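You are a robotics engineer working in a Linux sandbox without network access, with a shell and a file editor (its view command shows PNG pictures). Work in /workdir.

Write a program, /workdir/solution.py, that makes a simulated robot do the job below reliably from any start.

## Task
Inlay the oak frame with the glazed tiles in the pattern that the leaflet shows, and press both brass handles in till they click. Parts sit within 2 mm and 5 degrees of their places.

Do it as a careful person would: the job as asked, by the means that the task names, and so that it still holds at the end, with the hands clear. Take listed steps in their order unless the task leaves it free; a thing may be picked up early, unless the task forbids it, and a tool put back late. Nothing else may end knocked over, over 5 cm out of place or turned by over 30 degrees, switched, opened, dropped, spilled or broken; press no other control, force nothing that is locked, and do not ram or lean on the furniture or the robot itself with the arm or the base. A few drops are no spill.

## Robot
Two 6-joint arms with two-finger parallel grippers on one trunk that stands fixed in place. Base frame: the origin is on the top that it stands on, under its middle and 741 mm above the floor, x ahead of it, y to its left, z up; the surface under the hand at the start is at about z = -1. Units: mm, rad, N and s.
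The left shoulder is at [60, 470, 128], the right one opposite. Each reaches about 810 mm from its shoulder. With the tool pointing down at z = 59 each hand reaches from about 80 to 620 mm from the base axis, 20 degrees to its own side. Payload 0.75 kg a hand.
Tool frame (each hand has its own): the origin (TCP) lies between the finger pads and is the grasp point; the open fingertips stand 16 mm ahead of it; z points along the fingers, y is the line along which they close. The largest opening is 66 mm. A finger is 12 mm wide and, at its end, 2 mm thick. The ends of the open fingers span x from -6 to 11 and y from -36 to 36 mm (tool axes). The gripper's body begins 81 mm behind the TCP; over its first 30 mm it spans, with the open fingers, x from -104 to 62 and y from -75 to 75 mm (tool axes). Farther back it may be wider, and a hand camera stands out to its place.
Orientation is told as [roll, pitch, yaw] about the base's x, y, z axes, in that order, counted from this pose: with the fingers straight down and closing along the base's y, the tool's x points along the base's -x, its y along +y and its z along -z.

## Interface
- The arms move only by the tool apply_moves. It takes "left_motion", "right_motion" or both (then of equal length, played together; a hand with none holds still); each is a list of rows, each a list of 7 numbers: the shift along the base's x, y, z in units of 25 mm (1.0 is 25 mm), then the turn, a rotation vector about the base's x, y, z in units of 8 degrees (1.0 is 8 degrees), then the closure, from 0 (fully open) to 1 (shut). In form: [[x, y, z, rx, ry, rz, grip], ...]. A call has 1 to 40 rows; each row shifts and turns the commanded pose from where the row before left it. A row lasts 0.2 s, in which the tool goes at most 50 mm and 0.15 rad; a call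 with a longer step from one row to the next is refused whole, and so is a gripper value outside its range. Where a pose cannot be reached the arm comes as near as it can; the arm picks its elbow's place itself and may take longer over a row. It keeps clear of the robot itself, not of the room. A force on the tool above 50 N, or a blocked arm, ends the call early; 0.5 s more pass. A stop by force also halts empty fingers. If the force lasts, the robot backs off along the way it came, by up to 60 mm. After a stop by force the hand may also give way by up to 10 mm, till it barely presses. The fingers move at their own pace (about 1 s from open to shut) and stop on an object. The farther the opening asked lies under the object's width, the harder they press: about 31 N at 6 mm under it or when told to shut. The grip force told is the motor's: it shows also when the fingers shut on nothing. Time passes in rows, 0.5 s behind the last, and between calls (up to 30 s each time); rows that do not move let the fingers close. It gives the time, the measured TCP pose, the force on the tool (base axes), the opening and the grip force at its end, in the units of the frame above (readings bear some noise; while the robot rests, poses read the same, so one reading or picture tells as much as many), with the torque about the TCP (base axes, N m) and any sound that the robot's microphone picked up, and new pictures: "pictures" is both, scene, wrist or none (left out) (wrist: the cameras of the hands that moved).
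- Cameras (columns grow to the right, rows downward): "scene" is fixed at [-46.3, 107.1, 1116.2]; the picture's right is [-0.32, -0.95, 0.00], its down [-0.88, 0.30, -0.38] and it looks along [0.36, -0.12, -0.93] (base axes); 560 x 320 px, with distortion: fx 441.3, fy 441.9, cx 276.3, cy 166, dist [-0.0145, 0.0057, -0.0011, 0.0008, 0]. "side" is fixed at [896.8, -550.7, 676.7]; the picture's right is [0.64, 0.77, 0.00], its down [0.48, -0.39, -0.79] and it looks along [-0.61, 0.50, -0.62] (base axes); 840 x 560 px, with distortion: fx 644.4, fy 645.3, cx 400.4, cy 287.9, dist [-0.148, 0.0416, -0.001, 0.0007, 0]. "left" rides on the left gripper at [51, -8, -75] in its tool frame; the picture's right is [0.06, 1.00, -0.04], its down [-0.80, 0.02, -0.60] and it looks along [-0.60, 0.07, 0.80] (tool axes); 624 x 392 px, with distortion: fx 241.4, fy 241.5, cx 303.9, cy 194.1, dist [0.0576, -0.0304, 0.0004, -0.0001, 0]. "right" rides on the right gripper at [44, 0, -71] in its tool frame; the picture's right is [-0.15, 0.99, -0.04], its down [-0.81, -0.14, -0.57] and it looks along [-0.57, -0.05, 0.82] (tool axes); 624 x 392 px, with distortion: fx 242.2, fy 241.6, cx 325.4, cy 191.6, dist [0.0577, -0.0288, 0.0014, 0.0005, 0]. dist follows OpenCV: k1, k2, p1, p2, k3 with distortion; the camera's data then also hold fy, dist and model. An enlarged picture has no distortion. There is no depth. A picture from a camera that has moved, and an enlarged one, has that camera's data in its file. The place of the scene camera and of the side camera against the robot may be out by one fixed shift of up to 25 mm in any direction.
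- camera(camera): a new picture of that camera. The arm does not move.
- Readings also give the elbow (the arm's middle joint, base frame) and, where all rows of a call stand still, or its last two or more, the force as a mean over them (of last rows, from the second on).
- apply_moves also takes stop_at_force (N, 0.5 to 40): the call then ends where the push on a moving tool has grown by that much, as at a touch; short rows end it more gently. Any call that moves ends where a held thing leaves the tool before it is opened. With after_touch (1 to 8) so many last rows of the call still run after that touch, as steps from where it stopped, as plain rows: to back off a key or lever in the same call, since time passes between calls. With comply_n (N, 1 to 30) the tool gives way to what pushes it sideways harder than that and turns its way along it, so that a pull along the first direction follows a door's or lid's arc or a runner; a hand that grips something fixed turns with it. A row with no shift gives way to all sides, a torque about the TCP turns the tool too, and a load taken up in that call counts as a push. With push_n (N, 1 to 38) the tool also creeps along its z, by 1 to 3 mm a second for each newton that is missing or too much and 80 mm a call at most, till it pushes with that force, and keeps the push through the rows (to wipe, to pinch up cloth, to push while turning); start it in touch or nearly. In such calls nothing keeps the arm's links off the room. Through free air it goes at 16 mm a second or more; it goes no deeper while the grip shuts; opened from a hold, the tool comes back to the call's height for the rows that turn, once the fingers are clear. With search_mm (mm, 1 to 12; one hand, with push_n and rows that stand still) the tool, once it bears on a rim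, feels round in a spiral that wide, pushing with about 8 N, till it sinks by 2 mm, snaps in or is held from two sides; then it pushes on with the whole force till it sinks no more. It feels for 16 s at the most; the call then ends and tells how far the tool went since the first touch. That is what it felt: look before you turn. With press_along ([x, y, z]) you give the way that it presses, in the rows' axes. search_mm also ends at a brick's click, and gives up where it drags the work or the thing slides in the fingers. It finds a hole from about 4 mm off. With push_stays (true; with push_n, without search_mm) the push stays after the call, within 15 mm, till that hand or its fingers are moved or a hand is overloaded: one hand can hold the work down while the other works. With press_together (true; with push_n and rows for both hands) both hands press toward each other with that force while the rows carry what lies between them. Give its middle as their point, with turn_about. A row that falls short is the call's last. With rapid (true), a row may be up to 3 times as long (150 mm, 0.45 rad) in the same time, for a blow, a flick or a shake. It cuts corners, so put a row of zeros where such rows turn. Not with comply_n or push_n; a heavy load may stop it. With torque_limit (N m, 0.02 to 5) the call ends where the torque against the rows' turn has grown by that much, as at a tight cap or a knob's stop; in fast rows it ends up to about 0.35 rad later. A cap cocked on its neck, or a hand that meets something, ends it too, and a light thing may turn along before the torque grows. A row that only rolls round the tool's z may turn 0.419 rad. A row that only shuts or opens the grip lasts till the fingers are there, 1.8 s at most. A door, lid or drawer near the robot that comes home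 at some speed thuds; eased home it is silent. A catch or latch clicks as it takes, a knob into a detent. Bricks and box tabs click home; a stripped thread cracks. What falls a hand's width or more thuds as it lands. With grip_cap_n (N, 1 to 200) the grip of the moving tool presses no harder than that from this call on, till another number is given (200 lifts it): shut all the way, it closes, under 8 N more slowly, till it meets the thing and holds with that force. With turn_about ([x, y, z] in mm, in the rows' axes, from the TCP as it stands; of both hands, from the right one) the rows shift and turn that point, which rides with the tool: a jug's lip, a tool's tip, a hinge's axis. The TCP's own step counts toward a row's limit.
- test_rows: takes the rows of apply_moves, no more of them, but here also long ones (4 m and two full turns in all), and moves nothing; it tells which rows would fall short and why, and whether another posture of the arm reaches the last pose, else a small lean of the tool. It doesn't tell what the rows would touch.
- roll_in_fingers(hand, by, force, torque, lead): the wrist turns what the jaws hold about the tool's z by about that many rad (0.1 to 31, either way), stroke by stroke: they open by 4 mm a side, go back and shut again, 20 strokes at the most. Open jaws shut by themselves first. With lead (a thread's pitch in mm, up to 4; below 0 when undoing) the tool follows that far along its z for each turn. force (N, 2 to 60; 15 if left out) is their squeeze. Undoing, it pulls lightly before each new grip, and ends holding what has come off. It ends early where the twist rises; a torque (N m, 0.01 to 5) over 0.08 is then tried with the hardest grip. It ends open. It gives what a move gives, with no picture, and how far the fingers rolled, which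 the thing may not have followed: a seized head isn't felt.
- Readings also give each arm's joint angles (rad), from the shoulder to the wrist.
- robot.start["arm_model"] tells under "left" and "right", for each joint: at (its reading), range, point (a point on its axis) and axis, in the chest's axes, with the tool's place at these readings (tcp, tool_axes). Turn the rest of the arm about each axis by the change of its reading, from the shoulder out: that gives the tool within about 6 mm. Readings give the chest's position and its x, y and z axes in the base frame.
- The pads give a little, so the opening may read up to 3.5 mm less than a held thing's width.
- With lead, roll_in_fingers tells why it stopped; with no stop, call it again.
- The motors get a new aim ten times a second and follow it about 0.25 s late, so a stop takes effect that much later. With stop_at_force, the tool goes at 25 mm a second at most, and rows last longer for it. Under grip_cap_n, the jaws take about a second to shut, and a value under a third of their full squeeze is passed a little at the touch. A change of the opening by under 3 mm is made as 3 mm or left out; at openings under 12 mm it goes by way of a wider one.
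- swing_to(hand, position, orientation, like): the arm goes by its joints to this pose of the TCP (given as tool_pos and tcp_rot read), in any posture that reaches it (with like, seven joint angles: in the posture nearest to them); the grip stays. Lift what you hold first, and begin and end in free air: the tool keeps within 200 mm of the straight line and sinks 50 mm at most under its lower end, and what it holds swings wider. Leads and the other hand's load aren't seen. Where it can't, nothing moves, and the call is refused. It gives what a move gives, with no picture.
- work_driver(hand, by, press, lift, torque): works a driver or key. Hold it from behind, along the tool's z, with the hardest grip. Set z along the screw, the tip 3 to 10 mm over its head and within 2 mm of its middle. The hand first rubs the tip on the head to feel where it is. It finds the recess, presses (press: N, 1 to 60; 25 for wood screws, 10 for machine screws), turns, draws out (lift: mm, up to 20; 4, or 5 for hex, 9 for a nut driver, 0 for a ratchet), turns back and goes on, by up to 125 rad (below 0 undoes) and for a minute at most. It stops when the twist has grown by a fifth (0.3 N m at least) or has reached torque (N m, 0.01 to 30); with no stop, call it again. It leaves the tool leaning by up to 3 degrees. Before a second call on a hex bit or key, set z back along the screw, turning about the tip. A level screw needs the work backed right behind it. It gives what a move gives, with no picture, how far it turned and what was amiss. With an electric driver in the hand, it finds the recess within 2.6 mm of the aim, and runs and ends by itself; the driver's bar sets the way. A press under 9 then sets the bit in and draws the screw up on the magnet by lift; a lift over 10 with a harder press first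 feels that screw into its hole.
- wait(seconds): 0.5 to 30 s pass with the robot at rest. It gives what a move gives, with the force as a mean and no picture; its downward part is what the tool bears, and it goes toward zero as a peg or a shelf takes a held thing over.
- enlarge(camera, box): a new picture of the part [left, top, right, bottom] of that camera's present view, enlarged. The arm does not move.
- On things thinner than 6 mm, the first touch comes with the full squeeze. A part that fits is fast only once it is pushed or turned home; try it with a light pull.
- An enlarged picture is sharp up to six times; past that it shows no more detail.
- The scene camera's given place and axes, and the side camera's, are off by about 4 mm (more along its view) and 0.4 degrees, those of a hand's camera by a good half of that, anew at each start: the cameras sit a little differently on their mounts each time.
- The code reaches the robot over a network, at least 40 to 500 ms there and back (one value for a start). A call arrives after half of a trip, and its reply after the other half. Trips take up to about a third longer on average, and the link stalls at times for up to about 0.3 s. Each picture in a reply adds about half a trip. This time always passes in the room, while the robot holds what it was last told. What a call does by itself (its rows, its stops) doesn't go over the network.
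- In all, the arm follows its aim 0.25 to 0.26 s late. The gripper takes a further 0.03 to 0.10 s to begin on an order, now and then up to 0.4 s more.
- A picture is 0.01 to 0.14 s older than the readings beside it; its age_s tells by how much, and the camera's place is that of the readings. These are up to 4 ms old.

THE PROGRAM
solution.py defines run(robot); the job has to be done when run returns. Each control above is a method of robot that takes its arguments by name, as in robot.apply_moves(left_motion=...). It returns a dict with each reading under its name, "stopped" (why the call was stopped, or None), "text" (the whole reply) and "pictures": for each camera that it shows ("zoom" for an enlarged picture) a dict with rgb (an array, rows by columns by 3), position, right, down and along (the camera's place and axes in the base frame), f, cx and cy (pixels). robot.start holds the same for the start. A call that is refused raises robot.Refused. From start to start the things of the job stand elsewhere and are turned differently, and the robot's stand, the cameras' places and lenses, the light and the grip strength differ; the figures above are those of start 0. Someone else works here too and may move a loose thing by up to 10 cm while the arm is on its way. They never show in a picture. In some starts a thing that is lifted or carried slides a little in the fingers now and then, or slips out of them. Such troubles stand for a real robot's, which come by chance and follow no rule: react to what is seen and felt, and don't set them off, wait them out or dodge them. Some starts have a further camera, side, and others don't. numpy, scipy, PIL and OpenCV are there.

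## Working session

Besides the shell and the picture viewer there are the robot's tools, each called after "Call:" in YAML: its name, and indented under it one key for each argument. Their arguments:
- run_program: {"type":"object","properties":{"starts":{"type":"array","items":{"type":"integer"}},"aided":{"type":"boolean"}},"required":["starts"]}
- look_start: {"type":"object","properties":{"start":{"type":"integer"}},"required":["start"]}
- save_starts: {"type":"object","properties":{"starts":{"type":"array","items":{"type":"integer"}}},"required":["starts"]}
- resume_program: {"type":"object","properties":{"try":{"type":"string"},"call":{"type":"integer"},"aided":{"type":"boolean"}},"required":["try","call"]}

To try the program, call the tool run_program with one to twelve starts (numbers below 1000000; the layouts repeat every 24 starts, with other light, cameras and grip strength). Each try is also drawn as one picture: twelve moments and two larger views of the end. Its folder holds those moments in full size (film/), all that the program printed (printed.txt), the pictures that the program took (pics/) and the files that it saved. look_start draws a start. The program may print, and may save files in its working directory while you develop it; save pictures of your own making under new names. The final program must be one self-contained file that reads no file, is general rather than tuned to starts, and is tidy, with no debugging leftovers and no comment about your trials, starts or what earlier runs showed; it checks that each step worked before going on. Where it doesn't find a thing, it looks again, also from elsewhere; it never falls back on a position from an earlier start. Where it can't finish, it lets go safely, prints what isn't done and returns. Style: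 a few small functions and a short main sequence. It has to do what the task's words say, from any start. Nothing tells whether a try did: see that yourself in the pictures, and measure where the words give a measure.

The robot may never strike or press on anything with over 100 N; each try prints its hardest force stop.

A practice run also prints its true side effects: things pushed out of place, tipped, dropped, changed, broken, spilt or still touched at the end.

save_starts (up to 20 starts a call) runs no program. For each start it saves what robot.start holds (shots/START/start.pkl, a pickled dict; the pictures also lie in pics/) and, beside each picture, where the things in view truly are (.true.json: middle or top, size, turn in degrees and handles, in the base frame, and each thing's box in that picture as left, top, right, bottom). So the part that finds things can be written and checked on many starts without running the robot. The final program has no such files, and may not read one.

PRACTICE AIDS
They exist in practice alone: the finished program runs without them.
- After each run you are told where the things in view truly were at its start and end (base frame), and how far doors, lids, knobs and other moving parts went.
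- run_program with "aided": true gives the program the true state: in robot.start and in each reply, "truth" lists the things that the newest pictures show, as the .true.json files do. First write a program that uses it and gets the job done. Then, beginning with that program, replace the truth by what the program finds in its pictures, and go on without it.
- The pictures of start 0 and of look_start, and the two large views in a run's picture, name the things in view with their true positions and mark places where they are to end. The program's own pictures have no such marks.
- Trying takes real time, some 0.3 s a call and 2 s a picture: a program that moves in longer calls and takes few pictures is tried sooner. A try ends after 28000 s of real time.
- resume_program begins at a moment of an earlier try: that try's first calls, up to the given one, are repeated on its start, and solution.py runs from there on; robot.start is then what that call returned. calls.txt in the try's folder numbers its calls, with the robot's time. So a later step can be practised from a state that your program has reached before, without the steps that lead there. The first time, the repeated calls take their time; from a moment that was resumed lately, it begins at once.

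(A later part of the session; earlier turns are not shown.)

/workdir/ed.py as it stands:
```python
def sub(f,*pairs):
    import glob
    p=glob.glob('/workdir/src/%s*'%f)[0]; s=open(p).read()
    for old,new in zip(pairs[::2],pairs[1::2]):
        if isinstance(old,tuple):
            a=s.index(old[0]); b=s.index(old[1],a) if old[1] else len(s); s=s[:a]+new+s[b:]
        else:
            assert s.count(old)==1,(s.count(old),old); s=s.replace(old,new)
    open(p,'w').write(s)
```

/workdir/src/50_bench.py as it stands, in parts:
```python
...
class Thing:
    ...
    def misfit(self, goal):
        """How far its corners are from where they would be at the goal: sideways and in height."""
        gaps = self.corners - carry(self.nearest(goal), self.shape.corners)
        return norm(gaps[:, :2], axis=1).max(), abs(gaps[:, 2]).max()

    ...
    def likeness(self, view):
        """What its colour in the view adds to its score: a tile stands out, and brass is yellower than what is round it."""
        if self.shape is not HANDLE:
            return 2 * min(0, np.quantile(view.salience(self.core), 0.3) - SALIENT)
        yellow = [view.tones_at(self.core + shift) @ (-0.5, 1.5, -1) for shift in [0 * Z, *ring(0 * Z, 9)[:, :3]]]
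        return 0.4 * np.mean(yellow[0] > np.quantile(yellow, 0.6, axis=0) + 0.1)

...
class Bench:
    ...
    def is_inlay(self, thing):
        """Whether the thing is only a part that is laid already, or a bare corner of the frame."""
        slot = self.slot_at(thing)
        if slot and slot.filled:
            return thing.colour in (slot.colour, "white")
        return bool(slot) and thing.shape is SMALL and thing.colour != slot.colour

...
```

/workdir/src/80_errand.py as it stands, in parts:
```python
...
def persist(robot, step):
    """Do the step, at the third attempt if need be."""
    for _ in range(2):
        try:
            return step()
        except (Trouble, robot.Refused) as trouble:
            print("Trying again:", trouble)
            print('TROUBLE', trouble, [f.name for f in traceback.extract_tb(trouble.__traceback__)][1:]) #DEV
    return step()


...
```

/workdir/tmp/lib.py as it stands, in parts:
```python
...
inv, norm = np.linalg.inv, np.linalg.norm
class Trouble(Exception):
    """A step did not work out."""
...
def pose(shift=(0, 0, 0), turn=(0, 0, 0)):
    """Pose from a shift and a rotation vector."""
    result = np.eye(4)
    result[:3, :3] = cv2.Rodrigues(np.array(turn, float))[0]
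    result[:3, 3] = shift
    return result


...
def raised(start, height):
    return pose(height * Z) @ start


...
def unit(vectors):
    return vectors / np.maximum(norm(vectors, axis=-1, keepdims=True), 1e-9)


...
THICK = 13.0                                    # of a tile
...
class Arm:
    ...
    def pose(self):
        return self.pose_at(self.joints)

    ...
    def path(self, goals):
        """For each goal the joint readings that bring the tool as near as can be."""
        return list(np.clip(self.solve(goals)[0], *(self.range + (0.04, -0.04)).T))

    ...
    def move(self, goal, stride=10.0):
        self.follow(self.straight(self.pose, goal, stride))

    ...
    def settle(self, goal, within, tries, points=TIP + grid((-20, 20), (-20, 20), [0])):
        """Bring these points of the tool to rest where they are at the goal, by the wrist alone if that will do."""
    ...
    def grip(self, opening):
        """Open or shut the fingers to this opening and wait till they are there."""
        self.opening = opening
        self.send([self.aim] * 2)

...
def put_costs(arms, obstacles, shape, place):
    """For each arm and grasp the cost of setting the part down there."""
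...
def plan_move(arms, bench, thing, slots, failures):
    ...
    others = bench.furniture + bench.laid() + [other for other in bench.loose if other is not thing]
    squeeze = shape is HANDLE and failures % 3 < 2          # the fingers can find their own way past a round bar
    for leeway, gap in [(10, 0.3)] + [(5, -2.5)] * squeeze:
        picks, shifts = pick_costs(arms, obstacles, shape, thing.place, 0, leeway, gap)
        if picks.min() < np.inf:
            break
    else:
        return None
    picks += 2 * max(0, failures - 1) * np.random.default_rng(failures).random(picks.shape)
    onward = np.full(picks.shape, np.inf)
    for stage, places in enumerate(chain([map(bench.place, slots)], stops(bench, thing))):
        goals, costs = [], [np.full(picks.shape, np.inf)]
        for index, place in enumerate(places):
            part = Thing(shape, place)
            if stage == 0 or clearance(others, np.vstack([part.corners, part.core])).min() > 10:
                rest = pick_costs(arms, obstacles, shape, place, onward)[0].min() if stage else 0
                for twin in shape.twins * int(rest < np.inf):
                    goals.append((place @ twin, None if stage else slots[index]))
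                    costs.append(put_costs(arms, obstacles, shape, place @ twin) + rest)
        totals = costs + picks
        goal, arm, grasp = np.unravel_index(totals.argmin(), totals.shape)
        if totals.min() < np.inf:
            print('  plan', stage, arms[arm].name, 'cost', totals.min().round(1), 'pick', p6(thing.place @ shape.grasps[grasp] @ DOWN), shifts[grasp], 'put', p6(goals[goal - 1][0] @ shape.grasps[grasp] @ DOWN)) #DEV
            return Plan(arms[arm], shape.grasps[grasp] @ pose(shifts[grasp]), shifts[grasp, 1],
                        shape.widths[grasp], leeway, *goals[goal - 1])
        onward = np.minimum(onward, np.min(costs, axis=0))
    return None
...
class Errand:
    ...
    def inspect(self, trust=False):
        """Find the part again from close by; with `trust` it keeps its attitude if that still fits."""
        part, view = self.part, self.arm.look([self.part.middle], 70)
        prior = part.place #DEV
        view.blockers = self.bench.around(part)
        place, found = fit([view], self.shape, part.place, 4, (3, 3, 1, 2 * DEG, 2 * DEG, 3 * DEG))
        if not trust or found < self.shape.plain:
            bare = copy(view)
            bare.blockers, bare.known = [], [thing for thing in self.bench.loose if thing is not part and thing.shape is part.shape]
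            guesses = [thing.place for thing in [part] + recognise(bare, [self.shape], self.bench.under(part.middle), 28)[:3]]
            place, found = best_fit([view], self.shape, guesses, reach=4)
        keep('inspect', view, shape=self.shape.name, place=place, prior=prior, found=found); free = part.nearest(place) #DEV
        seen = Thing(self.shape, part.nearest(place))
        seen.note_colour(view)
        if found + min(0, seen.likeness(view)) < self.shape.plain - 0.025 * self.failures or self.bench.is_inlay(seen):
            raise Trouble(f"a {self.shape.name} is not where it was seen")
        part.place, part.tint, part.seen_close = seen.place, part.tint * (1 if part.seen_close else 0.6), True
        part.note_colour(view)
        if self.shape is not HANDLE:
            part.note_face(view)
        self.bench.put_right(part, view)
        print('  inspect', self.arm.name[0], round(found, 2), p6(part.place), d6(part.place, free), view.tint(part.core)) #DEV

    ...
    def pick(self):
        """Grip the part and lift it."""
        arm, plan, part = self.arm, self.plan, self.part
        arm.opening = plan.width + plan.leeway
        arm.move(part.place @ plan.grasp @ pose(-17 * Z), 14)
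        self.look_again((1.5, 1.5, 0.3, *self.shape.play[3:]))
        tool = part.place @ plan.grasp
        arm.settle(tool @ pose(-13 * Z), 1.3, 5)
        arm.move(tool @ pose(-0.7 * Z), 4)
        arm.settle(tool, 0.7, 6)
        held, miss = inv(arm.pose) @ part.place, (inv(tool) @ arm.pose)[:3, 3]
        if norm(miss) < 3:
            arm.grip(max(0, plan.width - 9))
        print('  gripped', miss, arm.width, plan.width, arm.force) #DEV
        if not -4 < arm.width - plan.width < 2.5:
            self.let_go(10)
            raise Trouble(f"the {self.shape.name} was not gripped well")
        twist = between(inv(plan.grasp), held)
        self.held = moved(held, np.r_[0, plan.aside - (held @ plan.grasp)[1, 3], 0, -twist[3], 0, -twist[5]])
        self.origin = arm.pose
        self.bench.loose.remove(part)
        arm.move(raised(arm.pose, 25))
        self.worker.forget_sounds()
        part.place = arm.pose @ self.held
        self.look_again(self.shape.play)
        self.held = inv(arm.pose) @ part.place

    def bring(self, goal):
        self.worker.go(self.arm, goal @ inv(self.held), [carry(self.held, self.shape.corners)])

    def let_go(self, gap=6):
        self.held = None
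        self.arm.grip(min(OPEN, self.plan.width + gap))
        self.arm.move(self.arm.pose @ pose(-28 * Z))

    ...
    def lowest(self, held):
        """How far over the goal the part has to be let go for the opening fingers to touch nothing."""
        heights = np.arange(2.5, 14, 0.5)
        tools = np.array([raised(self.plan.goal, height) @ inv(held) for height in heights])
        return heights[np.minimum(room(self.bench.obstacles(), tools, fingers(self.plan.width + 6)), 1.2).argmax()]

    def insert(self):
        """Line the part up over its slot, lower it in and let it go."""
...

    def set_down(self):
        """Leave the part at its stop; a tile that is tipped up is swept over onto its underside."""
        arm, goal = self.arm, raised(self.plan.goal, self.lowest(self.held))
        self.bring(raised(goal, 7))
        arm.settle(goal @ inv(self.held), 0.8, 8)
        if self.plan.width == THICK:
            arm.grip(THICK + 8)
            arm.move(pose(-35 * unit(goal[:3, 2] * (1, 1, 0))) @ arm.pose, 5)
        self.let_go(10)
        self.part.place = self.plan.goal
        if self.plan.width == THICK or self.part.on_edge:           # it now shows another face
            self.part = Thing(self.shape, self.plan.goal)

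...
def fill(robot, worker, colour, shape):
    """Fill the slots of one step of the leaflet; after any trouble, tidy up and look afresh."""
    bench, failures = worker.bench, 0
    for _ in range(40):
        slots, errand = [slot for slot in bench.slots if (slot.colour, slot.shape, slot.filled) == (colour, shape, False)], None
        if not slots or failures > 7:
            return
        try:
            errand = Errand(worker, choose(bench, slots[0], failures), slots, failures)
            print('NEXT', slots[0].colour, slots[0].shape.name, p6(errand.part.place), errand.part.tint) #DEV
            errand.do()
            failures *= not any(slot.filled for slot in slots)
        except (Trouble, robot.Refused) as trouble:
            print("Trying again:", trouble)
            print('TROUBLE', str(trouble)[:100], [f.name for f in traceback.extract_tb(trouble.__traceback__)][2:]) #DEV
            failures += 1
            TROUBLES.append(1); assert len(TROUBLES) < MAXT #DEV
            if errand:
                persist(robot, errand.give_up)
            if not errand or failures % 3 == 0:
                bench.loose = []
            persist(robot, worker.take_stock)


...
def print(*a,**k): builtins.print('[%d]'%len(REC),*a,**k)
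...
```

View /workdir/tmp/a.png

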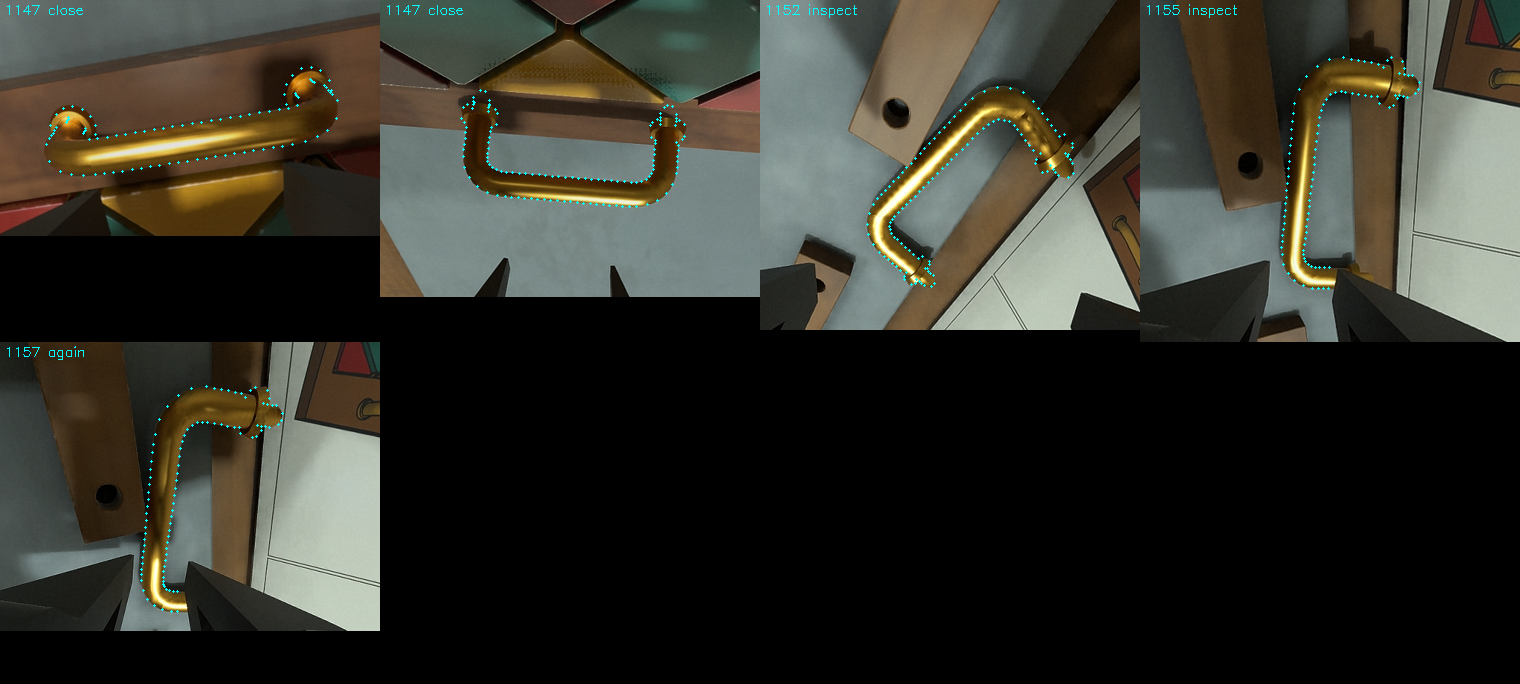

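```bash
cd /workdir && cat > tmp/e1.py <<'E'
import sys; sys.path.insert(0,'/workdir')
from ed import sub
sub('80',
'''        if found + min(0, seen.likeness(view)) < self.shape.plain - 0.025 * self.failures or self.bench.is_inlay(seen):
''',
'''        unmoved = part.seen_close and max(seen.misfit(part.place)) < 5
        needed = self.shape.plain - max(0.025 * self.failures, 0.15 * unmoved)
        if found + min(0, seen.likeness(view)) < needed or self.bench.is_inlay(seen):
''',
('    def set_down(self):', '        self.let_go(10)\n        self.part.place = self.plan.goal'),
'''    def set_down(self):
        """Leave the part at its stop; a tile that is tipped up is swept over onto its underside."""
        arm, goal = self.arm, raised(self.plan.goal, self.lowest(self.held) - 0.5)
        self.bring(raised(goal, 7))
        arm.settle(goal @ inv(self.held), 0.8, 8)
        if self.plan.width == THICK:
            arm.grip(THICK + 6)
            for distance in (4, 35):
                arm.move(pose(-distance * unit(goal[:3, 2] * (1, 1, 0)) - 3.5 * Z) @ goal @ inv(self.held), 4)
''',
'''    bench, failures = worker.bench, 0
    for _ in range(40):
        slots, errand = [slot for slot in bench.slots if (slot.colour, slot.shape, slot.filled) == (colour, shape, False)], None
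''',
'''    bench, failures, moves = worker.bench, 0, 0
    while True:
        slots, errand = [slot for slot in bench.slots if (slot.colour, slot.shape, slot.filled) == (colour, shape, False)], None
''',
'''            failures *= not any(slot.filled for slot in slots)
''',
'''            failures, moves = (0, 0) if any(slot.filled for slot in slots) else (failures, moves + 1)
            if moves > 4 and moves % 2:
                raise Trouble(f"no {slots[0]} gets nearer to its place")
''')
sub('60',
'''    picks += 2 * max(0, failures - 1) * np.random.default_rng(failures).random(picks.shape)
''',
'''    dice, variety = np.random.default_rng(failures), 2 * max(0, failures - 1)       # after failures, try other ways
    picks += variety * dice.random(picks.shape)
''',
'''costs.append(put_costs(arms, obstacles, shape, place @ twin) + rest)''',
'''costs.append(put_costs(arms, obstacles, shape, place @ twin) + rest + variety * dice.random())''')
E
python3 tmp/e1.py && cat src/50_bench.py
```

```text
# ---------------------------------------------------------------- what lies where

class Thing:
    """A body at a place; for a part also what is known of its colour."""

    def __init__(self, shape, place):
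        self.shape, self.place = shape, place
        self.tint, self.seen_close, self.score = np.zeros(2), False, 1.0
        self.glazed = np.zeros(3)       # the way that a tile on its edge has been seen to face

    @property
    def middle(self):
        return carry(self.place, self.shape.middle)

    @property
    def corners(self):
        return carry(self.place, self.shape.corners)

    @property
    def core(self):
        return carry(self.place, self.shape.core)

    @property
    def rim(self):
        return carry(self.place, self.shape.edges(1000 * self.place[2, :3])[:, :3])

    @property
    def face(self):
        return self.place[:3, :3] @ self.shape.face

    @property
    def on_edge(self):
        return abs(self.face[2]) < 0.5

    @property
    def colour(self):
        red, yellow = self.tint
        if self.shape is HANDLE:
            return "brass"
        if 0.3 < red < 0.57 and -0.04 < yellow - red < 0.33:
            return "clay"
        if red - yellow / 2 > 0.25:
            return "red"
        if red < (-0.12 if self.shape is SQUARE else -0.3):
            return "teal"
        return "yellow" if yellow > 0.55 else "white"

    @property
    def in_kit(self):
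        """Whether a part of its shape can look like this; glare makes any glaze white."""
        return self.colour in ["white", "clay"] + [colour for colour, shape, _ in STEPS if shape is self.shape]

    def distance(self, points):
        return self.shape.distance(carry(inv(self.place), points))

    def misfit(self, goal):
        """How far its corners are from where they would be at the goal: sideways and in height."""
        gaps = self.corners - carry(self.nearest(goal), self.shape.corners)
        return norm(gaps[:, :2], axis=1).max(), abs(gaps[:, 2]).max()

    def nearest(self, goal):
        """Of the poses that come to the same as the goal, the one that is least turned from its own."""
        return max((goal @ twin for twin in self.shape.twins), key=lambda place: place[:3, 0] @ self.place[:3, 0])

    def likeness(self, view):
        """What its colour in the view adds to its score: a tile stands out, and brass is yellower than what is round it."""
        if self.shape is not HANDLE:
            return 2 * min(0, np.quantile(view.salience(self.core), 0.3) - SALIENT)
        yellow = [view.tones_at(self.core + shift) @ (-0.5, 1.5, -1) for shift in [0 * Z, *ring(0 * Z, 9)[:, :3]]]
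        return 0.4 * np.mean(yellow[0] > np.quantile(yellow, 0.6, axis=0) + 0.1)

    def foot_shown(self, view):
        """How much plainer a stripe of clay the view shows below the tile's glazed side than above it."""
        start, end, _ = max(self.shape.sides, key=lambda side: side[2] @ (inv(self.place) @ view.camera)[:3, 3])
        heights = OVER[2, 3] / 2 + np.arange(-12, 12.1, 0.5)
        points = carry(self.place, line(start, end, 1, 5)[:, :3] + heights[:, None, None] * Z)
        warmth = -np.diff(np.float32(view.sample(view.values, view.pixels(points))))
        stripe = (warmth[:, 5:-5] - np.maximum(warmth[:, :-10], warmth[:, 10:])).max(2)
        return np.mean(stripe[:, :14].max(1) - stripe[:, -14:].max(1))

    def note_face(self, view):
        """A tile's outline is the same either way up; turn it so that its clay is where the views show that."""
        if self.on_edge:
            self.glazed = self.glazed + self.foot_shown(view) * self.face
            print('  foot', self.foot_shown(view).round(), self.glazed.round()) #DEV
        if self.face @ (self.glazed if self.on_edge else -Z if self.colour == "clay" else Z) < 0:
            self.place = self.place @ OVER

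    def note_colour(self, view):
        """Glare only ever pales a glaze, so the strongest tint seen is kept."""
        self.tint = max(self.tint, view.tint(self.core), key=norm)


ROBOT = Thing(TRUNK, np.eye(4))


class Slot:
    """A part's place in the frame."""

    def __init__(self, colour, shape, place):
        self.colour, self.shape, self.place, self.filled = colour, shape, place, False

    def __str__(self):
        return f"{self.colour} {self.shape.name} at {self.place[:2, 3].round()}"


def clearance(things, points, most=30.0):
    """How far each point is from the nearest of the things, up to `most`."""
    flat = np.reshape(points, (-1, 3))
    result, low, high = np.full(len(flat), most), flat.min(0) - most, flat.max(0) + most
    for thing in things:
        corners = thing.corners
        if (corners.max(0) > low).all() and (corners.min(0) < high).all():
            near = flat[:, 2] < corners[:, 2].max() + most
            result[near] = np.minimum(result[near], thing.distance(flat[near]))
    return result.reshape(np.shape(points)[:-1])


def resting(shape, attitude, spot):
    """The shape in this attitude with its middle over the spot and its lowest point at its level."""
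    offset = np.append(carry(attitude, shape.middle)[:2], (shape.corners @ attitude[2, :3]).min())
    return pose(spot - offset) @ attitude


def recognise(view, shapes, spot, radius):
    """Unknown things of these shapes within `radius` of the spot, the best seen first."""
    things, unknown = [], view.unknown()
    for group, rare in enumerate((0, 1, 1)):
        for shape in shapes:
            guesses = [resting(shape, yawed(yaw) @ attitude, spot) for attitude in shape.attitudes[group]
                       for yaw in range(0, 360 // (len(shape.twins) if attitude[2, 2] == 1 else 1), 6 + 3 * rare)]
            for guess, tilt in product(search(view, shape, guesses, radius), (DEG / 4, 20 * DEG)[rare:]):
                place, found = fit([view], shape, guess, 4, (10, 10, 4, tilt, tilt, 10 * DEG))
                print('      ', shape.name, group, round(found, 2)) if VERBOSE>1 else 0 #DEV
                thing = Thing(shape, place)
                thing.note_colour(view)
                shown, new = (view.sample(mask, view.pixels(thing.rim)).mean() for mask in (view.clear, unknown))
                doubt = 0.03 * (rare + (tilt > DEG)) + ((place - guess)[2, 3] / 30) ** 2 + (1 - shown) ** 2
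                thing.score = found + thing.likeness(view) - doubt
                if thing.score > 0.55 and new > 0.2 and thing.in_kit and clearance(view.known, thing.core).min() > -0.5:
                    things.append(thing)
        if any(thing.score > thing.shape.sure for thing in things):
            break
    for whole, piece in product(things, things):            # a piece of a tile can look like a smaller one
        if whole.score > 0.62 and (whole.shape, piece.shape) in [(SQUARE, LARGE), (SQUARE, SMALL), (LARGE, SMALL)]:
            if view.sample(view.cover([whole.corners]), view.pixels(piece.core)).mean() > 0.8:
                piece.score = min(piece.score, whole.score - 0.05)
    return sorted(things, key=lambda thing: -thing.score)


class Bench:
    """The frame, the loose parts and all that the hands have to keep clear of."""

    def __init__(self, frame, view):
        guesses = [raised(frame, -BOARD) @ yawed(yaw) for yaw in np.arange(-8, 8.1, 0.5)]
        mat, found = best_fit([view], MAT, search(view, MAT, guesses, 120, 2.5), reach=8,
                              spread=(20, 20, 0.01, 1e-4, 1e-4, DEG))
        guesses = [mat @ pose((0, -175, MAT.bottom)) @ yawed(yaw) @ turned(60 * DEG * X) for yaw in range(170, 191)]
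        leaflet, shown = best_fit([view], LEAFLET, search(view, LEAFLET, guesses, 100, 2.5), reach=10,
                                  spread=(20, 20, 0.1, DEG, DEG, 3 * DEG))
        if min(found, shown) < 0.18:
            raise Trouble("the mat or the leaflet was not found")
        self.frame, self.mat, self.easel = Thing(FRAME, frame), Thing(MAT, mat), Thing(EASEL, leaflet)
        self.strips = [Thing(STRIP, fit([view], STRIP, mat @ pose((x, -110, 0)), 6, (5, 5, 0.01, 1e-4, 1e-4, DEG))[0])
                       for x in (-75, 75)]
        self.furniture = [self.easel, ROBOT]
        self.slots = [Slot(colour, shape, place) for colour, shape, places in STEPS for place in places]
        self.loose, self.doubtful = [], []
        self.failed = []                        # things that could not be taken as they were seen
        self.first = self.latest = view.halved()
        self.bare = copy(self.first)            # the scene camera's first view, to be moved along with the frame

    def place(self, slot):
        return self.frame.place @ slot.place

    def on_table(self, points):
        return (abs(carry(inv(self.mat.place), points)[..., :2]) < (585, 330)).all(-1) & (self.easel.distance(points) > 0)

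    def is_wood(self, thing):
        """Whether the scene camera sees only the bare frame or a strip where the thing would be."""
        core, view = thing.core, self.latest
        wood = (abs(carry(inv(self.frame.place), core)[:, :2]) < OUTER).all(1) & (view.change(self.bare, core) < 0.18)
        for strip in self.strips:
            tone = np.median(view.tones_at(strip.core), axis=0)
            wood |= (strip.distance(core) < 20) & (norm(view.tones_at(core) - tone, axis=1) < 0.18)
        return wood.mean() > 0.5

    def is_inlay(self, thing):
        """Whether the thing is only a part that is laid already, or a bare corner of the frame."""
        slot = self.slot_at(thing)
        if slot and slot.filled:
            return thing.colour in (slot.colour, "white")
        return bool(slot) and thing.shape is SMALL and thing.colour != slot.colour

    def slot_at(self, thing):
        """The slot of its shape that the thing lies in, or nearly so."""
        return next((slot for slot in self.slots if slot.shape is thing.shape and thing.misfit(self.place(slot))[0] < 9), None)

    def laid(self):
        return [Thing(slot.shape, self.place(slot)) for slot in self.slots if slot.filled]

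    def ground(self):
        return [Thing(TABLE, self.mat.place), self.mat, self.frame] + self.strips + self.laid()

    def obstacles(self, but=None):
        return self.ground() + self.furniture + [thing for thing in self.loose if thing is not but]

    def under(self, point):
        """The spot on the table, mat or frame under the point."""
        column = grid(point[:1], point[1:2], self.mat.place[2, 3] + np.arange(30, -13, -0.5))
        return column[np.argmax(clearance(self.ground(), column) < 0.25)]

    def around(self, part):
        """The things that may hide some of the part."""
        return [thing for thing in [self.frame] + self.laid() + self.loose
                if thing is not part and thing.distance(part.middle) < 60]

    def put_right(self, thing, view):
        """Level the thing on even ground, and shift it along the line of sight till it rests on the ground."""
        if self.slot_at(thing):
            return
        ups = [thing.place[:3, :3] @ (rest @ twin)[2, :3] for rest, twin in product(thing.shape.rests, thing.shape.twins)]
        tilt, rough = np.cross(max(ups, key=Z.dot), Z), np.ptp([self.under(point)[2] for point in thing.core[3::4]])
        if norm(tilt) < (3.5 if rough > 1 or thing.shape is HANDLE else 12) * DEG:
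            thing.place = pose(thing.middle, tilt) @ pose(-thing.middle) @ thing.place
        shifts = np.outer(np.linspace(-0.04, 0.04, 201), (view.camera - thing.place)[:3, 3])
        shifts += np.outer(np.linspace(-5, 5, 201), unit(shifts[-1]))
        upright = thing.shape is HANDLE and thing.place[2, 2] > 0.95         # its pins may be in a strip's holes
        ground = [body for body in self.ground() if not (upright and body in self.strips)]
        leeway = ring(0 * Z, 2, 6)[:, None, None, :3]
        free = clearance(ground, thing.corners + shifts[:, None] + leeway).min(2).max(0) > 0.05
        thing.place = pose(min(shifts[1:][free[1:] & ~free[:-1]], key=norm, default=0 * Z)) @ thing.place

    def missing(self):
        """The shapes of which fewer lie about than are still needed."""
        needed = [slot.shape for slot in self.slots if not slot.filled]
        return {shape for shape in needed if sum(thing.shape is shape for thing in self.loose) < needed.count(shape)}

    def leads(self, view):
        """Spots where the view shows corners that nothing known accounts for, plain and new ones first."""
        level = self.mat.place[2, 3]
        points = view.ground(2 * np.indices(view.size // 2).T.reshape(-1, 2), level + THICK)
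        reach = self.on_table(points)
        changed = np.minimum(self.latest.change(self.first, points), self.latest.change(self.bare, points)) > 0.25
        reach, *blobs = (cv2.resize(np.uint8(mask).reshape(view.size[::-1] // 2), view.size)
                         for mask in (reach, changed, view.salience(points) > SALIENT))
        changed, salient = (cv2.dilate(cv2.erode(mask, np.ones((5, 5))), np.ones((9, 9))) for mask in blobs)
        fixed = [carry(thing.place, [end + z * Z for end in side[:2] for z in (thing.shape.bottom, thing.shape.top)])
                 for thing in [self.mat] + self.strips for side in thing.shape.sides]
        reach &= ~view.cover([carry(self.easel.place, LEAFLET.corners), *TRUNK.pieces, *fixed], 3)
        slopes = gradients(cv2.GaussianBlur(np.float32(view.rgb), (0, 0), 0.5))
        slopes *= reach * (0.3 + salient) / (slopes[0] + slopes[1] + 200) / (1 + 2 * view.cover([self.frame.corners], 3))
        slopes[:2] += 5 * changed * slopes[:2].sum(0)       # where the scene has changed, any edge will do
        window = int(35 * view.f / (view.camera[2, 3] - level))
        while True:
            slopes *= view.unknown()
            xx, yy, xy = (cv2.blur(part, (window, window)) for part in slopes)
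            pixel = cv2.minMaxLoc(xx + yy - np.hypot(xx - yy, 2 * xy))[3]
            print('   strength', (xx + yy - np.hypot(xx - yy, 2 * xy)).max()) if VERBOSE else 0 #DEV
            slopes *= cv2.circle(np.ones_like(reach), pixel, int(0.65 * window), 0, -1)
            yield self.under(view.ground(pixel, level + THICK / 2)[0])

    def renew(self, view):
        """See where the frame now is, and forget the loose things where the scene has changed."""
        guesses = [self.frame.place @ yawed(yaw) for yaw in range(-30, 31, 2)]
        place, found = best_fit([view], FRAME, [self.frame.place] + search(view, FRAME, guesses, 110, 2),
                                reach=6, spread=(10, 10, 0.01, 1e-4, 1e-4, 2 * DEG))
        print('  renew', round(found, 2), d6(self.frame.place, place)) #DEV
        if found > 0.3 and self.frame.misfit(place)[0] > 0.7:
            self.bare.camera = place @ inv(self.frame.place) @ self.bare.camera
            self.frame.place = place
        before, self.latest, self.doubtful = self.latest, view.halved(), []
        self.loose = [thing for thing in self.loose if before.change(self.latest, thing.rim).mean() < 0.07]

    def survey(self, view):
        """Follow up the leads in the view till all parts are found."""
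        view.known = self.loose + self.laid()
        holders = [carry(strip.place, x * X) for strip, x in product(self.strips, (-25, 25))]
        for count, spot in enumerate(chain(holders, islice(self.leads(view.halved()), 18 + len(self.slots) - len(view.known)))):
            if count > 7 and not self.missing():
                break
            print('   lead', spot.round()) if VERBOSE else 0 #DEV
            things = recognise(view.crop(spot, 110), (SQUARE, LARGE, SMALL, HANDLE), spot, 40)
            things = [thing for thing in things if self.on_table(thing.middle) and not (self.is_wood(thing) or self.is_inlay(thing))]
            for thing, failed in product(things, self.failed):
                thing.score -= 0.12 * (thing.shape is failed.shape and norm(thing.middle - failed.middle) < 12)
            things.sort(key=lambda thing: -thing.score)
            if things and things[0].score > (0.78 if things[0].shape in self.missing() else things[0].shape.sure):
                self.put_right(things[0], view)
                self.loose.append(things[0])
                view.known.append(things[0])
                print('      ', getattr(things[0].shape, 'name', 'strip'), p6(things[0].place), round(things[0].score, 2), things[0].tint) if VERBOSE else 0 #DEV
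            else:
                self.doubtful += {thing.shape: thing for thing in reversed(things)}.values()
        self.doubtful = [thing for thing in self.doubtful if clearance(self.loose, thing.core).min() > 3]
```

```bash
cd /workdir && cat > tmp/e1.py <<'E'
import sys; sys.path.insert(0,'/workdir')
from ed import sub
sub('80',
'''self.shape.plain - max(0.025 * self.failures, 0.15 * unmoved)''',
'''min(self.shape.plain - 0.025 * self.failures, 0.57 if unmoved else 1)''',
'''    bench, failures, moves = worker.bench, 0, 0
    while True:
''',
'''    bench, failures, detours = worker.bench, 0, 0
    for _ in range(60):
''',
('''            failures, moves = (0, 0) if''', '''        except (Trouble, robot.Refused) as trouble:
            print("Trying again:", trouble)
            print('TROUBLE', str(trouble)[:100]'''),
'''            if any(slot.filled for slot in slots):
                failures = detours = 0
            elif errand.plan:
                detours += 1
                if detours > 3 and detours % 2 == 0:
                    raise Trouble(f"the {colour} {shape.name} gets no nearer to its place")
''')
E
python3 tmp/e1.py && sed -n '/^def fill/,/^def do_steps/p' src/80_errand.py && cat src/00_head.py src/40_calib.py
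```

```text
def fill(robot, worker, colour, shape):
    """Fill the slots of one step of the leaflet; after any trouble, tidy up and look afresh."""
    bench, failures, detours = worker.bench, 0, 0
    for _ in range(60):
        slots, errand = [slot for slot in bench.slots if (slot.colour, slot.shape, slot.filled) == (colour, shape, False)], None
        if not slots or failures > 7:
            return
        try:
            errand = Errand(worker, choose(bench, slots[0], failures), slots, failures)
            print('NEXT', slots[0].colour, slots[0].shape.name, p6(errand.part.place), errand.part.tint) #DEV
            errand.do()
            if any(slot.filled for slot in slots):
                failures = detours = 0
            elif errand.plan:
                detours += 1
                if detours > 3 and detours % 2 == 0:
                    raise Trouble(f"the {colour} {shape.name} gets no nearer to its place")
        except (Trouble, robot.Refused) as trouble:
            print("Trying again:", trouble)
            print('TROUBLE', str(trouble)[:100], [f.name for f in traceback.extract_tb(trouble.__traceback__)][2:]) #DEV
            failures += 1
            TROUBLES.append(1); assert len(TROUBLES) < MAXT #DEV
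            if errand:
                persist(robot, errand.give_up)
            if not errand or failures % 3 == 0:
                bench.loose = []
            persist(robot, worker.take_stock)


def do_steps(robot, worker, steps):
"""Inlay the oak frame with the glazed tiles and press both brass handles in.

Lengths are in mm, angles in rad, poses are 4 x 4 matrices in the base frame.
"""
from collections import namedtuple
from copy import copy
from itertools import chain, islice, product

import cv2
import numpy as np
from scipy.optimize import least_squares
from scipy.spatial import ConvexHull
from scipy.spatial.transform import Rotation

X, Y, Z = np.eye(3)
DEG = np.pi / 180
inv, norm = np.linalg.inv, np.linalg.norm


class Trouble(Exception):
    """A step did not work out."""


# ---------------------------------------------------------------- poses

def pose(shift=(0, 0, 0), turn=(0, 0, 0)):
    """Pose from a shift and a rotation vector."""
    result = np.eye(4)
    result[:3, :3] = cv2.Rodrigues(np.array(turn, float))[0]
    result[:3, 3] = shift
    return result


def turned(turn):
    return pose(turn=turn)


def yawed(degrees):
    return turned(degrees * DEG * Z)


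def carry(by, points):
    return np.asarray(points, float) @ by[:3, :3].T + by[:3, 3]


def moved(start, change):
    """The pose shifted by change[:3] and turned about its own origin by change[3:]."""
    result = turned(change[3:]) @ start
    result[:3, 3] = start[:3, 3] + change[:3]
    return result


def between(start, end):
    """The change, as `moved` takes it, that leads from one pose to the other."""
    turn = Rotation.from_matrix(end[:3, :3] @ start[:3, :3].T).as_rotvec()
    return np.concatenate([end[:3, 3] - start[:3, 3], turn])


def raised(start, height):
    return pose(height * Z) @ start


def heading(vector):
    return np.arctan2(vector[1], vector[0])


def unit(vectors):
    return vectors / np.maximum(norm(vectors, axis=-1, keepdims=True), 1e-9)


def grid(*axes):
    return np.array(list(product(*axes)), float)


DOWN = turned(np.pi * Y)
# ---------------------------------------------------------------- calibration on the frame

def find_frame(scene):
    """The frame's pose as the scene camera sees it from its given place."""
    middle = np.array([330.0, 0, 20])
    view = scene.look(camera_pose(scene.whole), middle + grid((-190, 190), (-290, 290), [0]))
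    guesses = [pose(middle + rise * Z, yaw * DEG * Z) for yaw in range(60, 121, 2) for rise in (-20, 20)]
    place, found = best_fit([view], FRAME, search(view, FRAME, guesses, 150, 2), reach=10, spread=(50, DEG))
    if found < 0.5:
        raise Trouble("the frame was not found")
    view = scene.look(view.camera, carry(place, FRAME.corners), 10)
    return fit([view], FRAME, place, 4, (30, 30, 30, 0.2 * DEG, 0.2 * DEG, DEG),
               pose(place[:3, 3], heading(place[:, 0]) * Z))[0]


def sight_frame(view, frame):
    """The frame's pose in the camera's own axes, where the camera may be some degrees out."""
    maps = view.edge_maps(2)
    turns = Rotation.from_rotvec(grid(np.arange(-9, 9.1, 0.6), np.arange(-9, 9.1, 0.6), np.arange(-9, 9.1, 1.5)) * DEG)
    guesses = []
    for shift in 14 * np.vstack([0 * Z, np.eye(3), -np.eye(3)]):
        points, _, normals, _ = view.outline(FRAME, pose(shift) @ frame)
        thin = slice(None, None, 1 + len(points) // 150)
        ways = np.round(heading(normals[thin].T) * WAYS / np.pi).astype(int) % WAYS
        local = carry(inv(view.camera), points[thin]) @ turns.inv().as_matrix()
        pixels = (view.centre + view.f * local[..., :2] / local[..., 2:]) / 2
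        pixels = np.clip(pixels, 0, view.size // 2 - 1).astype(int)
        best = turns[maps[ways, pixels[..., 1], pixels[..., 0]].sum(1).argmax()]
        guesses.append(view.camera @ turned(best.as_rotvec()) @ inv(view.camera) @ pose(shift) @ frame)
    place, found = best_fit([view], FRAME, guesses, reach=7, spread=(50, 20 * DEG))
    return inv(view.camera) @ place if found > 0.5 else None


def adjust(arms, mounts, sightings, frame):
    """Fit joint zeros, camera mounts and the frame's pose to the sightings; gives that pose."""
    spread = np.r_[np.tile(np.r_[np.array([1, 1, 1, 3, 3, 3]) * DEG, [2.5] * 3, [0.3 * DEG] * 3], 2), 20, 20, 20, DEG]

    def errors(values):
        for arm, mount, own in zip(arms, mounts, (values * spread)[:24].reshape(2, 12)):
            arm.zero, arm.mount = own[:6], moved(mount, own[6:])
        place = moved(frame, np.insert((values * spread)[24:], 3, (0, 0)))
        misses = [between(arm.pose_at(joints) @ arm.mount @ seen, place) / np.repeat([0.4, 0.15 * DEG], 3)
                  for arm, joints, seen in sightings]
        return np.concatenate([values, *misses])

    values = least_squares(errors, np.zeros(len(spread)), loss="soft_l1", f_scale=2, max_nfev=25).x
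    print('   rms',errors(values)[28:].reshape(-1,6).std(0).round(2),(values*spread)[24:].round(2)) #DEV
    errors(values)
    return moved(frame, np.insert((values * spread)[24:], 3, (0, 0)))


def calibrate(arms, frame):
    """Let both hands view the frame in several postures, to learn where they truly are."""
    mounts, sightings = [arm.mount for arm in arms], []
    rough = frame = pose(frame[:3, 3], heading(frame[:, 0]) * Z)
    for arm in arms:
        # distance, offset to the arm's side, then yaw, pitch and roll in degrees
        for distance, aside, yaw, pitch, roll in [
                (170, 50, 70, -10, 0), (130, 40, 0, 0, 0), (110, 50, -40, 10, 20), (120, 40, 20, 0, 35),
                (110, 30, 90, -30, 0), (70, 60, 100, 5, 0), (110, 60, 130, 0, -25), (70, 70, 180, 0, 0)]:
            target = frame[:3, 3] + arm.side * aside * Y
            tool = pose(target, -arm.side * yaw * DEG * Z) @ turned(np.array([-arm.side * roll, pitch, 0]) * DEG)
            tool = tool @ DOWN @ pose(-distance * Z)
            if arm.reaches(tool):
                arm.travel(tool, 0)
                seen = sight_frame(arm.look(), frame)
                print(arm.name,distance,yaw,seen is not None,between(arm.pose,tool).round(2)) #DEV
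                if seen is not None:
                    sightings.append((arm, arm.joints, seen))
                    frame = adjust(arms, mounts, sightings, rough)
        arm.park()
        if sum(sighting[0] is arm for sighting in sightings) < 4:
            raise Trouble(f"the {arm.name} hand does not see the frame")
    return frame
```

```bash
cd /workdir && cat src/20_vision.py
```

```text
# ---------------------------------------------------------------- fitting shapes to pictures

WAYS = 12       # edge directions told apart in the rough search
SALIENT = 0.2   # how much a tile stands out from its surroundings, as a rule at the least


def camera_pose(picture):
    axes = np.array([picture["right"], picture["down"], picture["along"]]).T
    return pose(picture["position"], Rotation.from_matrix(axes).as_rotvec())


def toned(colours):
    """The colours weighted so that hue counts more than shade."""
    return colours - 0.45 * colours.mean(-1, keepdims=True)


def gradients(tones):
    """The products xx, yy and xy of a picture's slopes."""
    dx, dy = (cv2.Sobel(tones, cv2.CV_32F, *order) / 8 for order in ((1, 0), (0, 1)))
    return np.array([(dx * dx).sum(2), (dy * dy).sum(2), (dx * dy).sum(2)])


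class View:
    """An undistorted picture, where it was taken from, and which pixels are of use."""

    def __init__(self, picture, camera):
        self.rgb, self.camera = picture["rgb"], camera
        self.f, self.centre = picture["f"], np.array([picture["cx"], picture["cy"]]) - 0.5
        self.size = np.array(self.rgb.shape[1::-1])
        self.values = cv2.GaussianBlur((np.uint16(self.rgb) + 20) * 200, (0, 0), 0.8)
        self.clear = np.zeros(self.rgb.shape[:2], np.uint8)
        self.clear[3:-3, 3:-3] = 1
        self.blockers = []              # things that may stand in front of what is fitted
        self.known = []                 # things that a search is to pass over

    def pixels(self, points):
        local = carry(inv(self.camera), points)
        return self.centre + self.f * local[..., :2] / np.maximum(local[..., 2:], 1)

    def ground(self, pixels, height):
        """Where the pixels' rays meet the level plane at this height."""
        flat = (np.atleast_2d(pixels) - self.centre) / self.f
        rays = np.c_[flat, np.ones(len(flat))] @ self.camera[:3, :3].T
        eye = self.camera[:3, 3]
        return eye + rays * (height - eye[2]) / np.minimum(rays[:, 2:], -1e-3)

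    def crop(self, point, radius):
        """The part of the view round a point."""
        pixels = self.pixels(point + radius * grid((-1, 1), (-1, 1), [0]) @ self.camera[:3, :3].T)
        left, top = np.clip(pixels.min(0), 0, self.size - 20).astype(int)
        right, bottom = np.clip(pixels.max(0), (left + 20, top + 20), self.size).astype(int)
        cx, cy = self.centre + 0.5 - (left, top)
        part = View({"rgb": self.rgb[top:bottom, left:right], "f": self.f, "cx": cx, "cy": cy}, self.camera)
        part.clear &= self.clear[top:bottom, left:right]
        part.known = self.known
        return part

    def halved(self):
        cx, cy = (self.centre + 0.5) / 2
        rgb, clear = (cv2.resize(image, None, fx=0.5, fy=0.5) for image in (self.rgb, self.clear))
        small = View({"rgb": rgb, "f": self.f / 2, "cx": cx, "cy": cy}, self.camera)
        small.clear, small.known = clear, self.known
        return small

    def cover(self, pieces, margin=0):
        """Mask of the convex hulls of these sets of points, widened by so many pixels."""
        mask = np.zeros_like(self.clear)
        for points in pieces:
            cv2.fillConvexPoly(mask, cv2.convexHull(np.int32(self.pixels(points).clip(-9999, 9999).round())), 1)
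        return cv2.dilate(mask, np.ones((2 * margin + 1,) * 2))

    def unknown(self):
        """Mask of the clear pixels that no known thing accounts for; on a tile's top there may be something new."""
        bodies = self.cover(carry(thing.place, piece) for thing in self.known for piece in thing.shape.pieces)
        tops = self.cover(thing.core for thing in self.known if thing.shape is not HANDLE)
        return self.clear & ~cv2.dilate(bodies & ~tops, np.ones((7, 7)))

    def sample(self, image, pixels):
        columns, rows = np.clip(pixels, 0, self.size - 1).astype(int).T
        return image[rows, columns]

    def tones_at(self, points):
        return toned(np.log(self.sample(self.values, self.pixels(points))))

    def change(self, other, points):
        """How much the tone at each point differs from that in the other view."""
        return norm(self.tones_at(points) - other.tones_at(points), axis=1)

    def salience(self, points):
        """How much the tone at each point stands out from those round it, other than by lying in the shade."""
        tones = self.tones_at(points)
        gaps = (tones - self.tones_at(points + shift) for shift in ring(0 * Z, 44, 12)[:, :3])
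        return np.sort([norm(np.diff(gap), axis=1) + 1.3 * gap.mean(1).clip(0) for gap in gaps], axis=0)[2]

    def tint(self, points):
        """The colour where these points have least glare, as logs of red over green and green over blue."""
        tints = sorted([np.zeros(2), *-np.diff(self.tones_at(points))[self.sample(self.clear, self.pixels(points)) > 0]], key=norm)
        return np.median(tints[len(tints) * 2 // 3:], axis=0)

    def outline(self, shape, place):
        """The shape's edges in this view: points, pixels, normals, and pixels of a second edge close by."""
        edges = shape.edges(carry(inv(place), self.camera[:3, 3]))
        points = carry(place, edges[:, :3])
        pixels = self.pixels(points)
        along = unit(self.pixels(points + 0.1 * edges[:, 3:6] @ place[:3, :3].T) - pixels)
        seconds = self.pixels(points + np.outer(edges[:, 6:].sum(1), place[:3, 2]))
        seen = self.sample(self.clear, pixels) > 0
        for thing in self.blockers:
            back = inv(thing.place)
            seen &= ~thing.shape.hides(carry(back, points), carry(back, self.camera[:3, 3])) & (thing.distance(points) > 2.9)
        return points[seen], pixels[seen], along[seen, ::-1] * (1, -1), seconds[seen]

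    def slopes(self, pixels, normals, steps):
        """How fast the picture's tones and its plain values change at these steps along each normal."""
        profile = 0.0
        for aside in range(-2, 3):
            starts = pixels + aside * normals[:, ::-1] * (1, -1)
            spots = (starts[:, None] + steps[:, None] * normals[:, None]).astype(np.float32)
            profile = profile + cv2.remap(self.values, spots, None, cv2.INTER_LINEAR, borderMode=cv2.BORDER_REPLICATE)
        return [norm(tones[:, 2:] - tones[:, :-2], axis=2) for tones in map(toned, (np.log(profile), profile))]

    def edge_offsets(self, pixels, normals, seconds, reach):
        """How far along each normal the picture has an edge, and how strong that is."""
        steps = np.arange(-np.ceil(reach) - 1, np.ceil(reach) + 1.1, 0.5)
        strength, slope = self.slopes(pixels, normals, steps)
        second = cv2.dilate(self.slopes(seconds, normals, steps)[0], np.ones((1, 7)))[:, 1:-1]
        before, here, after = slope[:, :-2], slope[:, 1:-1], slope[:, 2:]
        places = steps[2:-2] + 0.25 * (before - after) / np.minimum(before - 2 * here + after, -1e-6)
        peaks = strength[:, 1:-1] * (here >= before) * (here > after)
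        best = np.arange(len(peaks)), (peaks * second * np.exp(-4 * (steps[2:-2] / reach) ** 2)).argmax(1)
        return places[best].clip(-2 * reach, 2 * reach), peaks[best]

    def edge_maps(self, shrink):
        """For each edge direction, how near such an edge is, in the picture shrunk so much."""
        values, unknown = (cv2.resize(image, None, fx=1 / shrink, fy=1 / shrink, interpolation=cv2.INTER_AREA)
                           for image in (self.values, 255 * self.unknown()))
        (xx, yy, xy), hidden = gradients(toned(np.log(values))), unknown < 253
        maps = []
        for angle in np.arange(WAYS) * np.pi / WAYS:
            across = abs(xx * np.cos(angle) ** 2 + yy * np.sin(angle) ** 2 + xy * np.sin(2 * angle))
            strength = np.sqrt(across) - 2 * np.sqrt(abs(xx + yy - across)) - 0.005
            strength = np.tanh(np.maximum(strength, 0) / 0.06).astype(np.float32)
            maps.append(np.where(hidden, 0.2, cv2.GaussianBlur(strength * ~hidden, (0, 0), 1.0)))
        return np.array(maps)


def fit(views, shape, place, reach=3.0, spread=(10.0, 10 * DEG), prior=None):
    """Pull the shape's edges onto the pictures' edges, starting within `reach` mm.

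    `spread` tells how far the pose may be from the prior, in shift and turn or for each of
    the six ways. Gives the pose and the share of the edges found, in the direction where it is least.
    """
    prior = place if prior is None else prior
    hold = np.diag(np.repeat(spread, 6 // len(spread)) ** -2.0)
    for narrowing in (0, 0.2, 0.4, 0.6, 0.8, 1, 1):
        rows = [np.zeros((0, 11))]
        for view in views:
            points, pixels, normals, seconds = view.outline(shape, place)
            if len(points):
                depth = carry(inv(view.camera), points)[:, 2:]
                pull = np.c_[view.f * normals, -(normals * (pixels - view.centre)).sum(1)]
                pull = pull / depth @ view.camera[:3, :3].T
                wide, narrow = np.maximum(2, np.array([reach, 1.1]) * view.f / np.median(depth))
                span = wide * (narrow / wide) ** narrowing
                offsets, strengths = view.edge_offsets(pixels, normals, seconds, span)
                trust = np.minimum(1, strengths / max(0.04, 0.2 * np.quantile(strengths, 0.75))) ** 2
                rows.append(np.c_[np.c_[pull, np.cross(points - place[:3, 3], pull), offsets] / narrow,
                                  trust, np.full(len(trust), span / narrow), normals])
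        rows = np.vstack(rows)
        if len(rows) < 12:
            return place, 0.0
        slopes, (offsets, trust, spans), normals, change = rows[:, :6], rows[:, 6:9].T, rows[:, 9:], np.zeros(6)
        back = hold @ between(place, prior)
        for scales in np.outer(np.geomspace(1, 0.25, 7), spans):
            weighted = slopes.T * trust / (1 + ((offsets - slopes @ change) / scales) ** 2) / (2 * scales) ** 2
            change = np.linalg.solve(weighted @ slopes + hold, weighted @ offsets + back)
        place = moved(place, change)
    found = normals.T * trust * (abs(offsets - slopes @ change) < 0.5) @ normals
    return place, np.linalg.eigvals(found @ inv(normals.T @ normals + 0.5 * np.eye(2))).real.min()


def search(view, shape, guesses, radius, grain=1.5, count=4):
    """Slide each guessed pose sideways by up to `radius` mm; gives the best few."""
    if not guesses:
        return []
    depth = carry(inv(view.camera), guesses[0][:3, 3])[2]
    shrink = max(1.0, grain * view.f / depth)
    span = int(radius * view.f / depth / shrink) + 1
    maps = np.pad(view.edge_maps(shrink), ((0, 0), (span, span + 1), (span, span + 1)), constant_values=0.2)
    windows = np.lib.stride_tricks.sliding_window_view(maps, (2 * span + 1,) * 2, axis=(1, 2))
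    results, favour = [], 0
    if isinstance(shape, TileShape):
        middle, slides = carry(guesses[0], shape.middle), (np.indices(windows.shape[-2:]).T - span) * shrink
        favour = view.salience(view.ground(view.pixels(middle) + slides.reshape(-1, 2), middle[2]))
        favour = cv2.blur(favour.clip(0, 2 * SALIENT).reshape(slides.shape[:2]), (7, 7))
    for guess in guesses:
        _, pixels, normals, _ = view.outline(shape, guess)
        if len(pixels) >= 12:
            ways = np.round(heading(normals.T) * WAYS / np.pi).astype(int) % WAYS
            columns, rows = ((pixels + 0.5) / shrink).astype(int).T
            thin = slice(None, None, 1 + len(ways) // 150)
            weights = ((normals[thin] @ normals[thin].T) ** 8).sum(1) ** -0.5     # short edges count, too
            scores = np.tensordot(np.float32(weights / weights.sum()), windows[ways[thin], rows[thin], columns[thin]], 1) + favour
            row, column = np.unravel_index(scores.argmax(), scores.shape)
            results.append((scores.max(), guess, np.array([column - span, row - span]) * shrink))
    return [pose(view.ground(view.pixels(guess[:3, 3]) + slide, guess[2, 3])[0] - guess[:3, 3]) @ guess
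            for _, guess, slide in sorted(results, key=lambda result: -result[0])[:count]]


def best_fit(views, shape, guesses, **options):
    fits = [fit(views, shape, guess, **options) for guess in guesses]
    return max(fits, key=lambda result: result[1], default=(None, 0.0))


def track(views, shape, place, spread):
    """Fit a part that should be near this place; gives its pose and whether it has plainly shifted."""
    near, found = fit(views, shape, place, 3, spread)
    free, better = fit(views, shape, place, 6, (5, 10 * DEG))
    if max(found, better) < 0.75:
        slid = [raised(place, -drop) for drop in (2, 4, 6, 8)]
        swung = [place @ pose(spot, turn) @ pose(-spot)
                 for spot, turn in product(grid((-35, 35), [0], [14]), 10 * DEG * np.array([X, -X, Z, -Z]))]
        guesses, reach = (swung, 6) if shape is HANDLE else (slid, 3)
        free, better = best_fit(views, shape, [free] + guesses, reach=reach, spread=(5, 10 * DEG))
    print('      track', round(found, 2), round(better, 2), d6(near, free)) #DEV
    if max(found, better) < 0.4:
        raise Trouble(f"the {shape.name} was lost from sight")
    return (free, True) if better > found + (0.04 if shape is HANDLE else 0.2 / len(views)) else (near, False)


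class Camera:
    """One of the robot's cameras; all its pictures are taken enlarged, so without distortion."""

    def __init__(self, robot, name):
        self.robot, self.name = robot, name
        self.whole = robot.camera(camera=name)["pictures"][name]

    def enlarge(self, middle, half):
        box = np.r_[middle - half, middle + half].round().tolist()
        return self.robot.enlarge(camera=self.name, box=box)["pictures"]["zoom"]

    def look(self, camera, points=None, margin=0.0):
        """A view from the pose `camera` that takes in the points, or else all there is."""
        whole = View(self.whole, camera)
        middle, half = whole.size / 2, whole.size / 2
        if points is not None:
            around = np.reshape(points, (-1, 1, 3)) + margin * np.vstack([np.eye(3), -np.eye(3)])
            pixels = np.clip(whole.pixels(around.reshape(-1, 3)), 0, whole.size)
            half = half * np.clip((np.ptp(pixels, axis=0) / whole.size).max(), 1 / 6, 1)
            middle = np.clip((pixels.min(0) + pixels.max(0)) / 2, half, whole.size - half)
        return View(self.enlarge(middle, half), camera)

    def scan(self, camera, parts):
        """One large view, put together from parts x parts enlarged pictures."""
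        size = np.array(self.whole["rgb"].shape[1::-1])
        rough, half = self.enlarge(size / 2, size / 2), 0.53 * size / parts
        whole = {key: parts * rough[key] for key in ("f", "cx", "cy")}
        whole["rgb"] = cv2.resize(rough["rgb"], None, fx=parts, fy=parts)
        for middle in grid(*np.linspace(half, size - half, parts).T):
            piece = self.enlarge(middle, half)
            scale = whole["f"] / piece["f"]
            shift = [whole[key] - 0.5 - scale * (piece[key] - 0.5) for key in ("cx", "cy")]
            piece = cv2.cvtColor(piece["rgb"], cv2.COLOR_RGB2RGBA)
            piece = cv2.warpAffine(piece, np.c_[scale * np.eye(2), shift], whole["rgb"].shape[1::-1])
            inside = piece[..., 3] == 255
            gain = np.median((whole["rgb"][inside] + 1.0) / (piece[inside, :3] + 1.0), axis=0)
            whole["rgb"][inside] = np.minimum(gain * piece[inside, :3], 255)
        return View(whole, camera)
```

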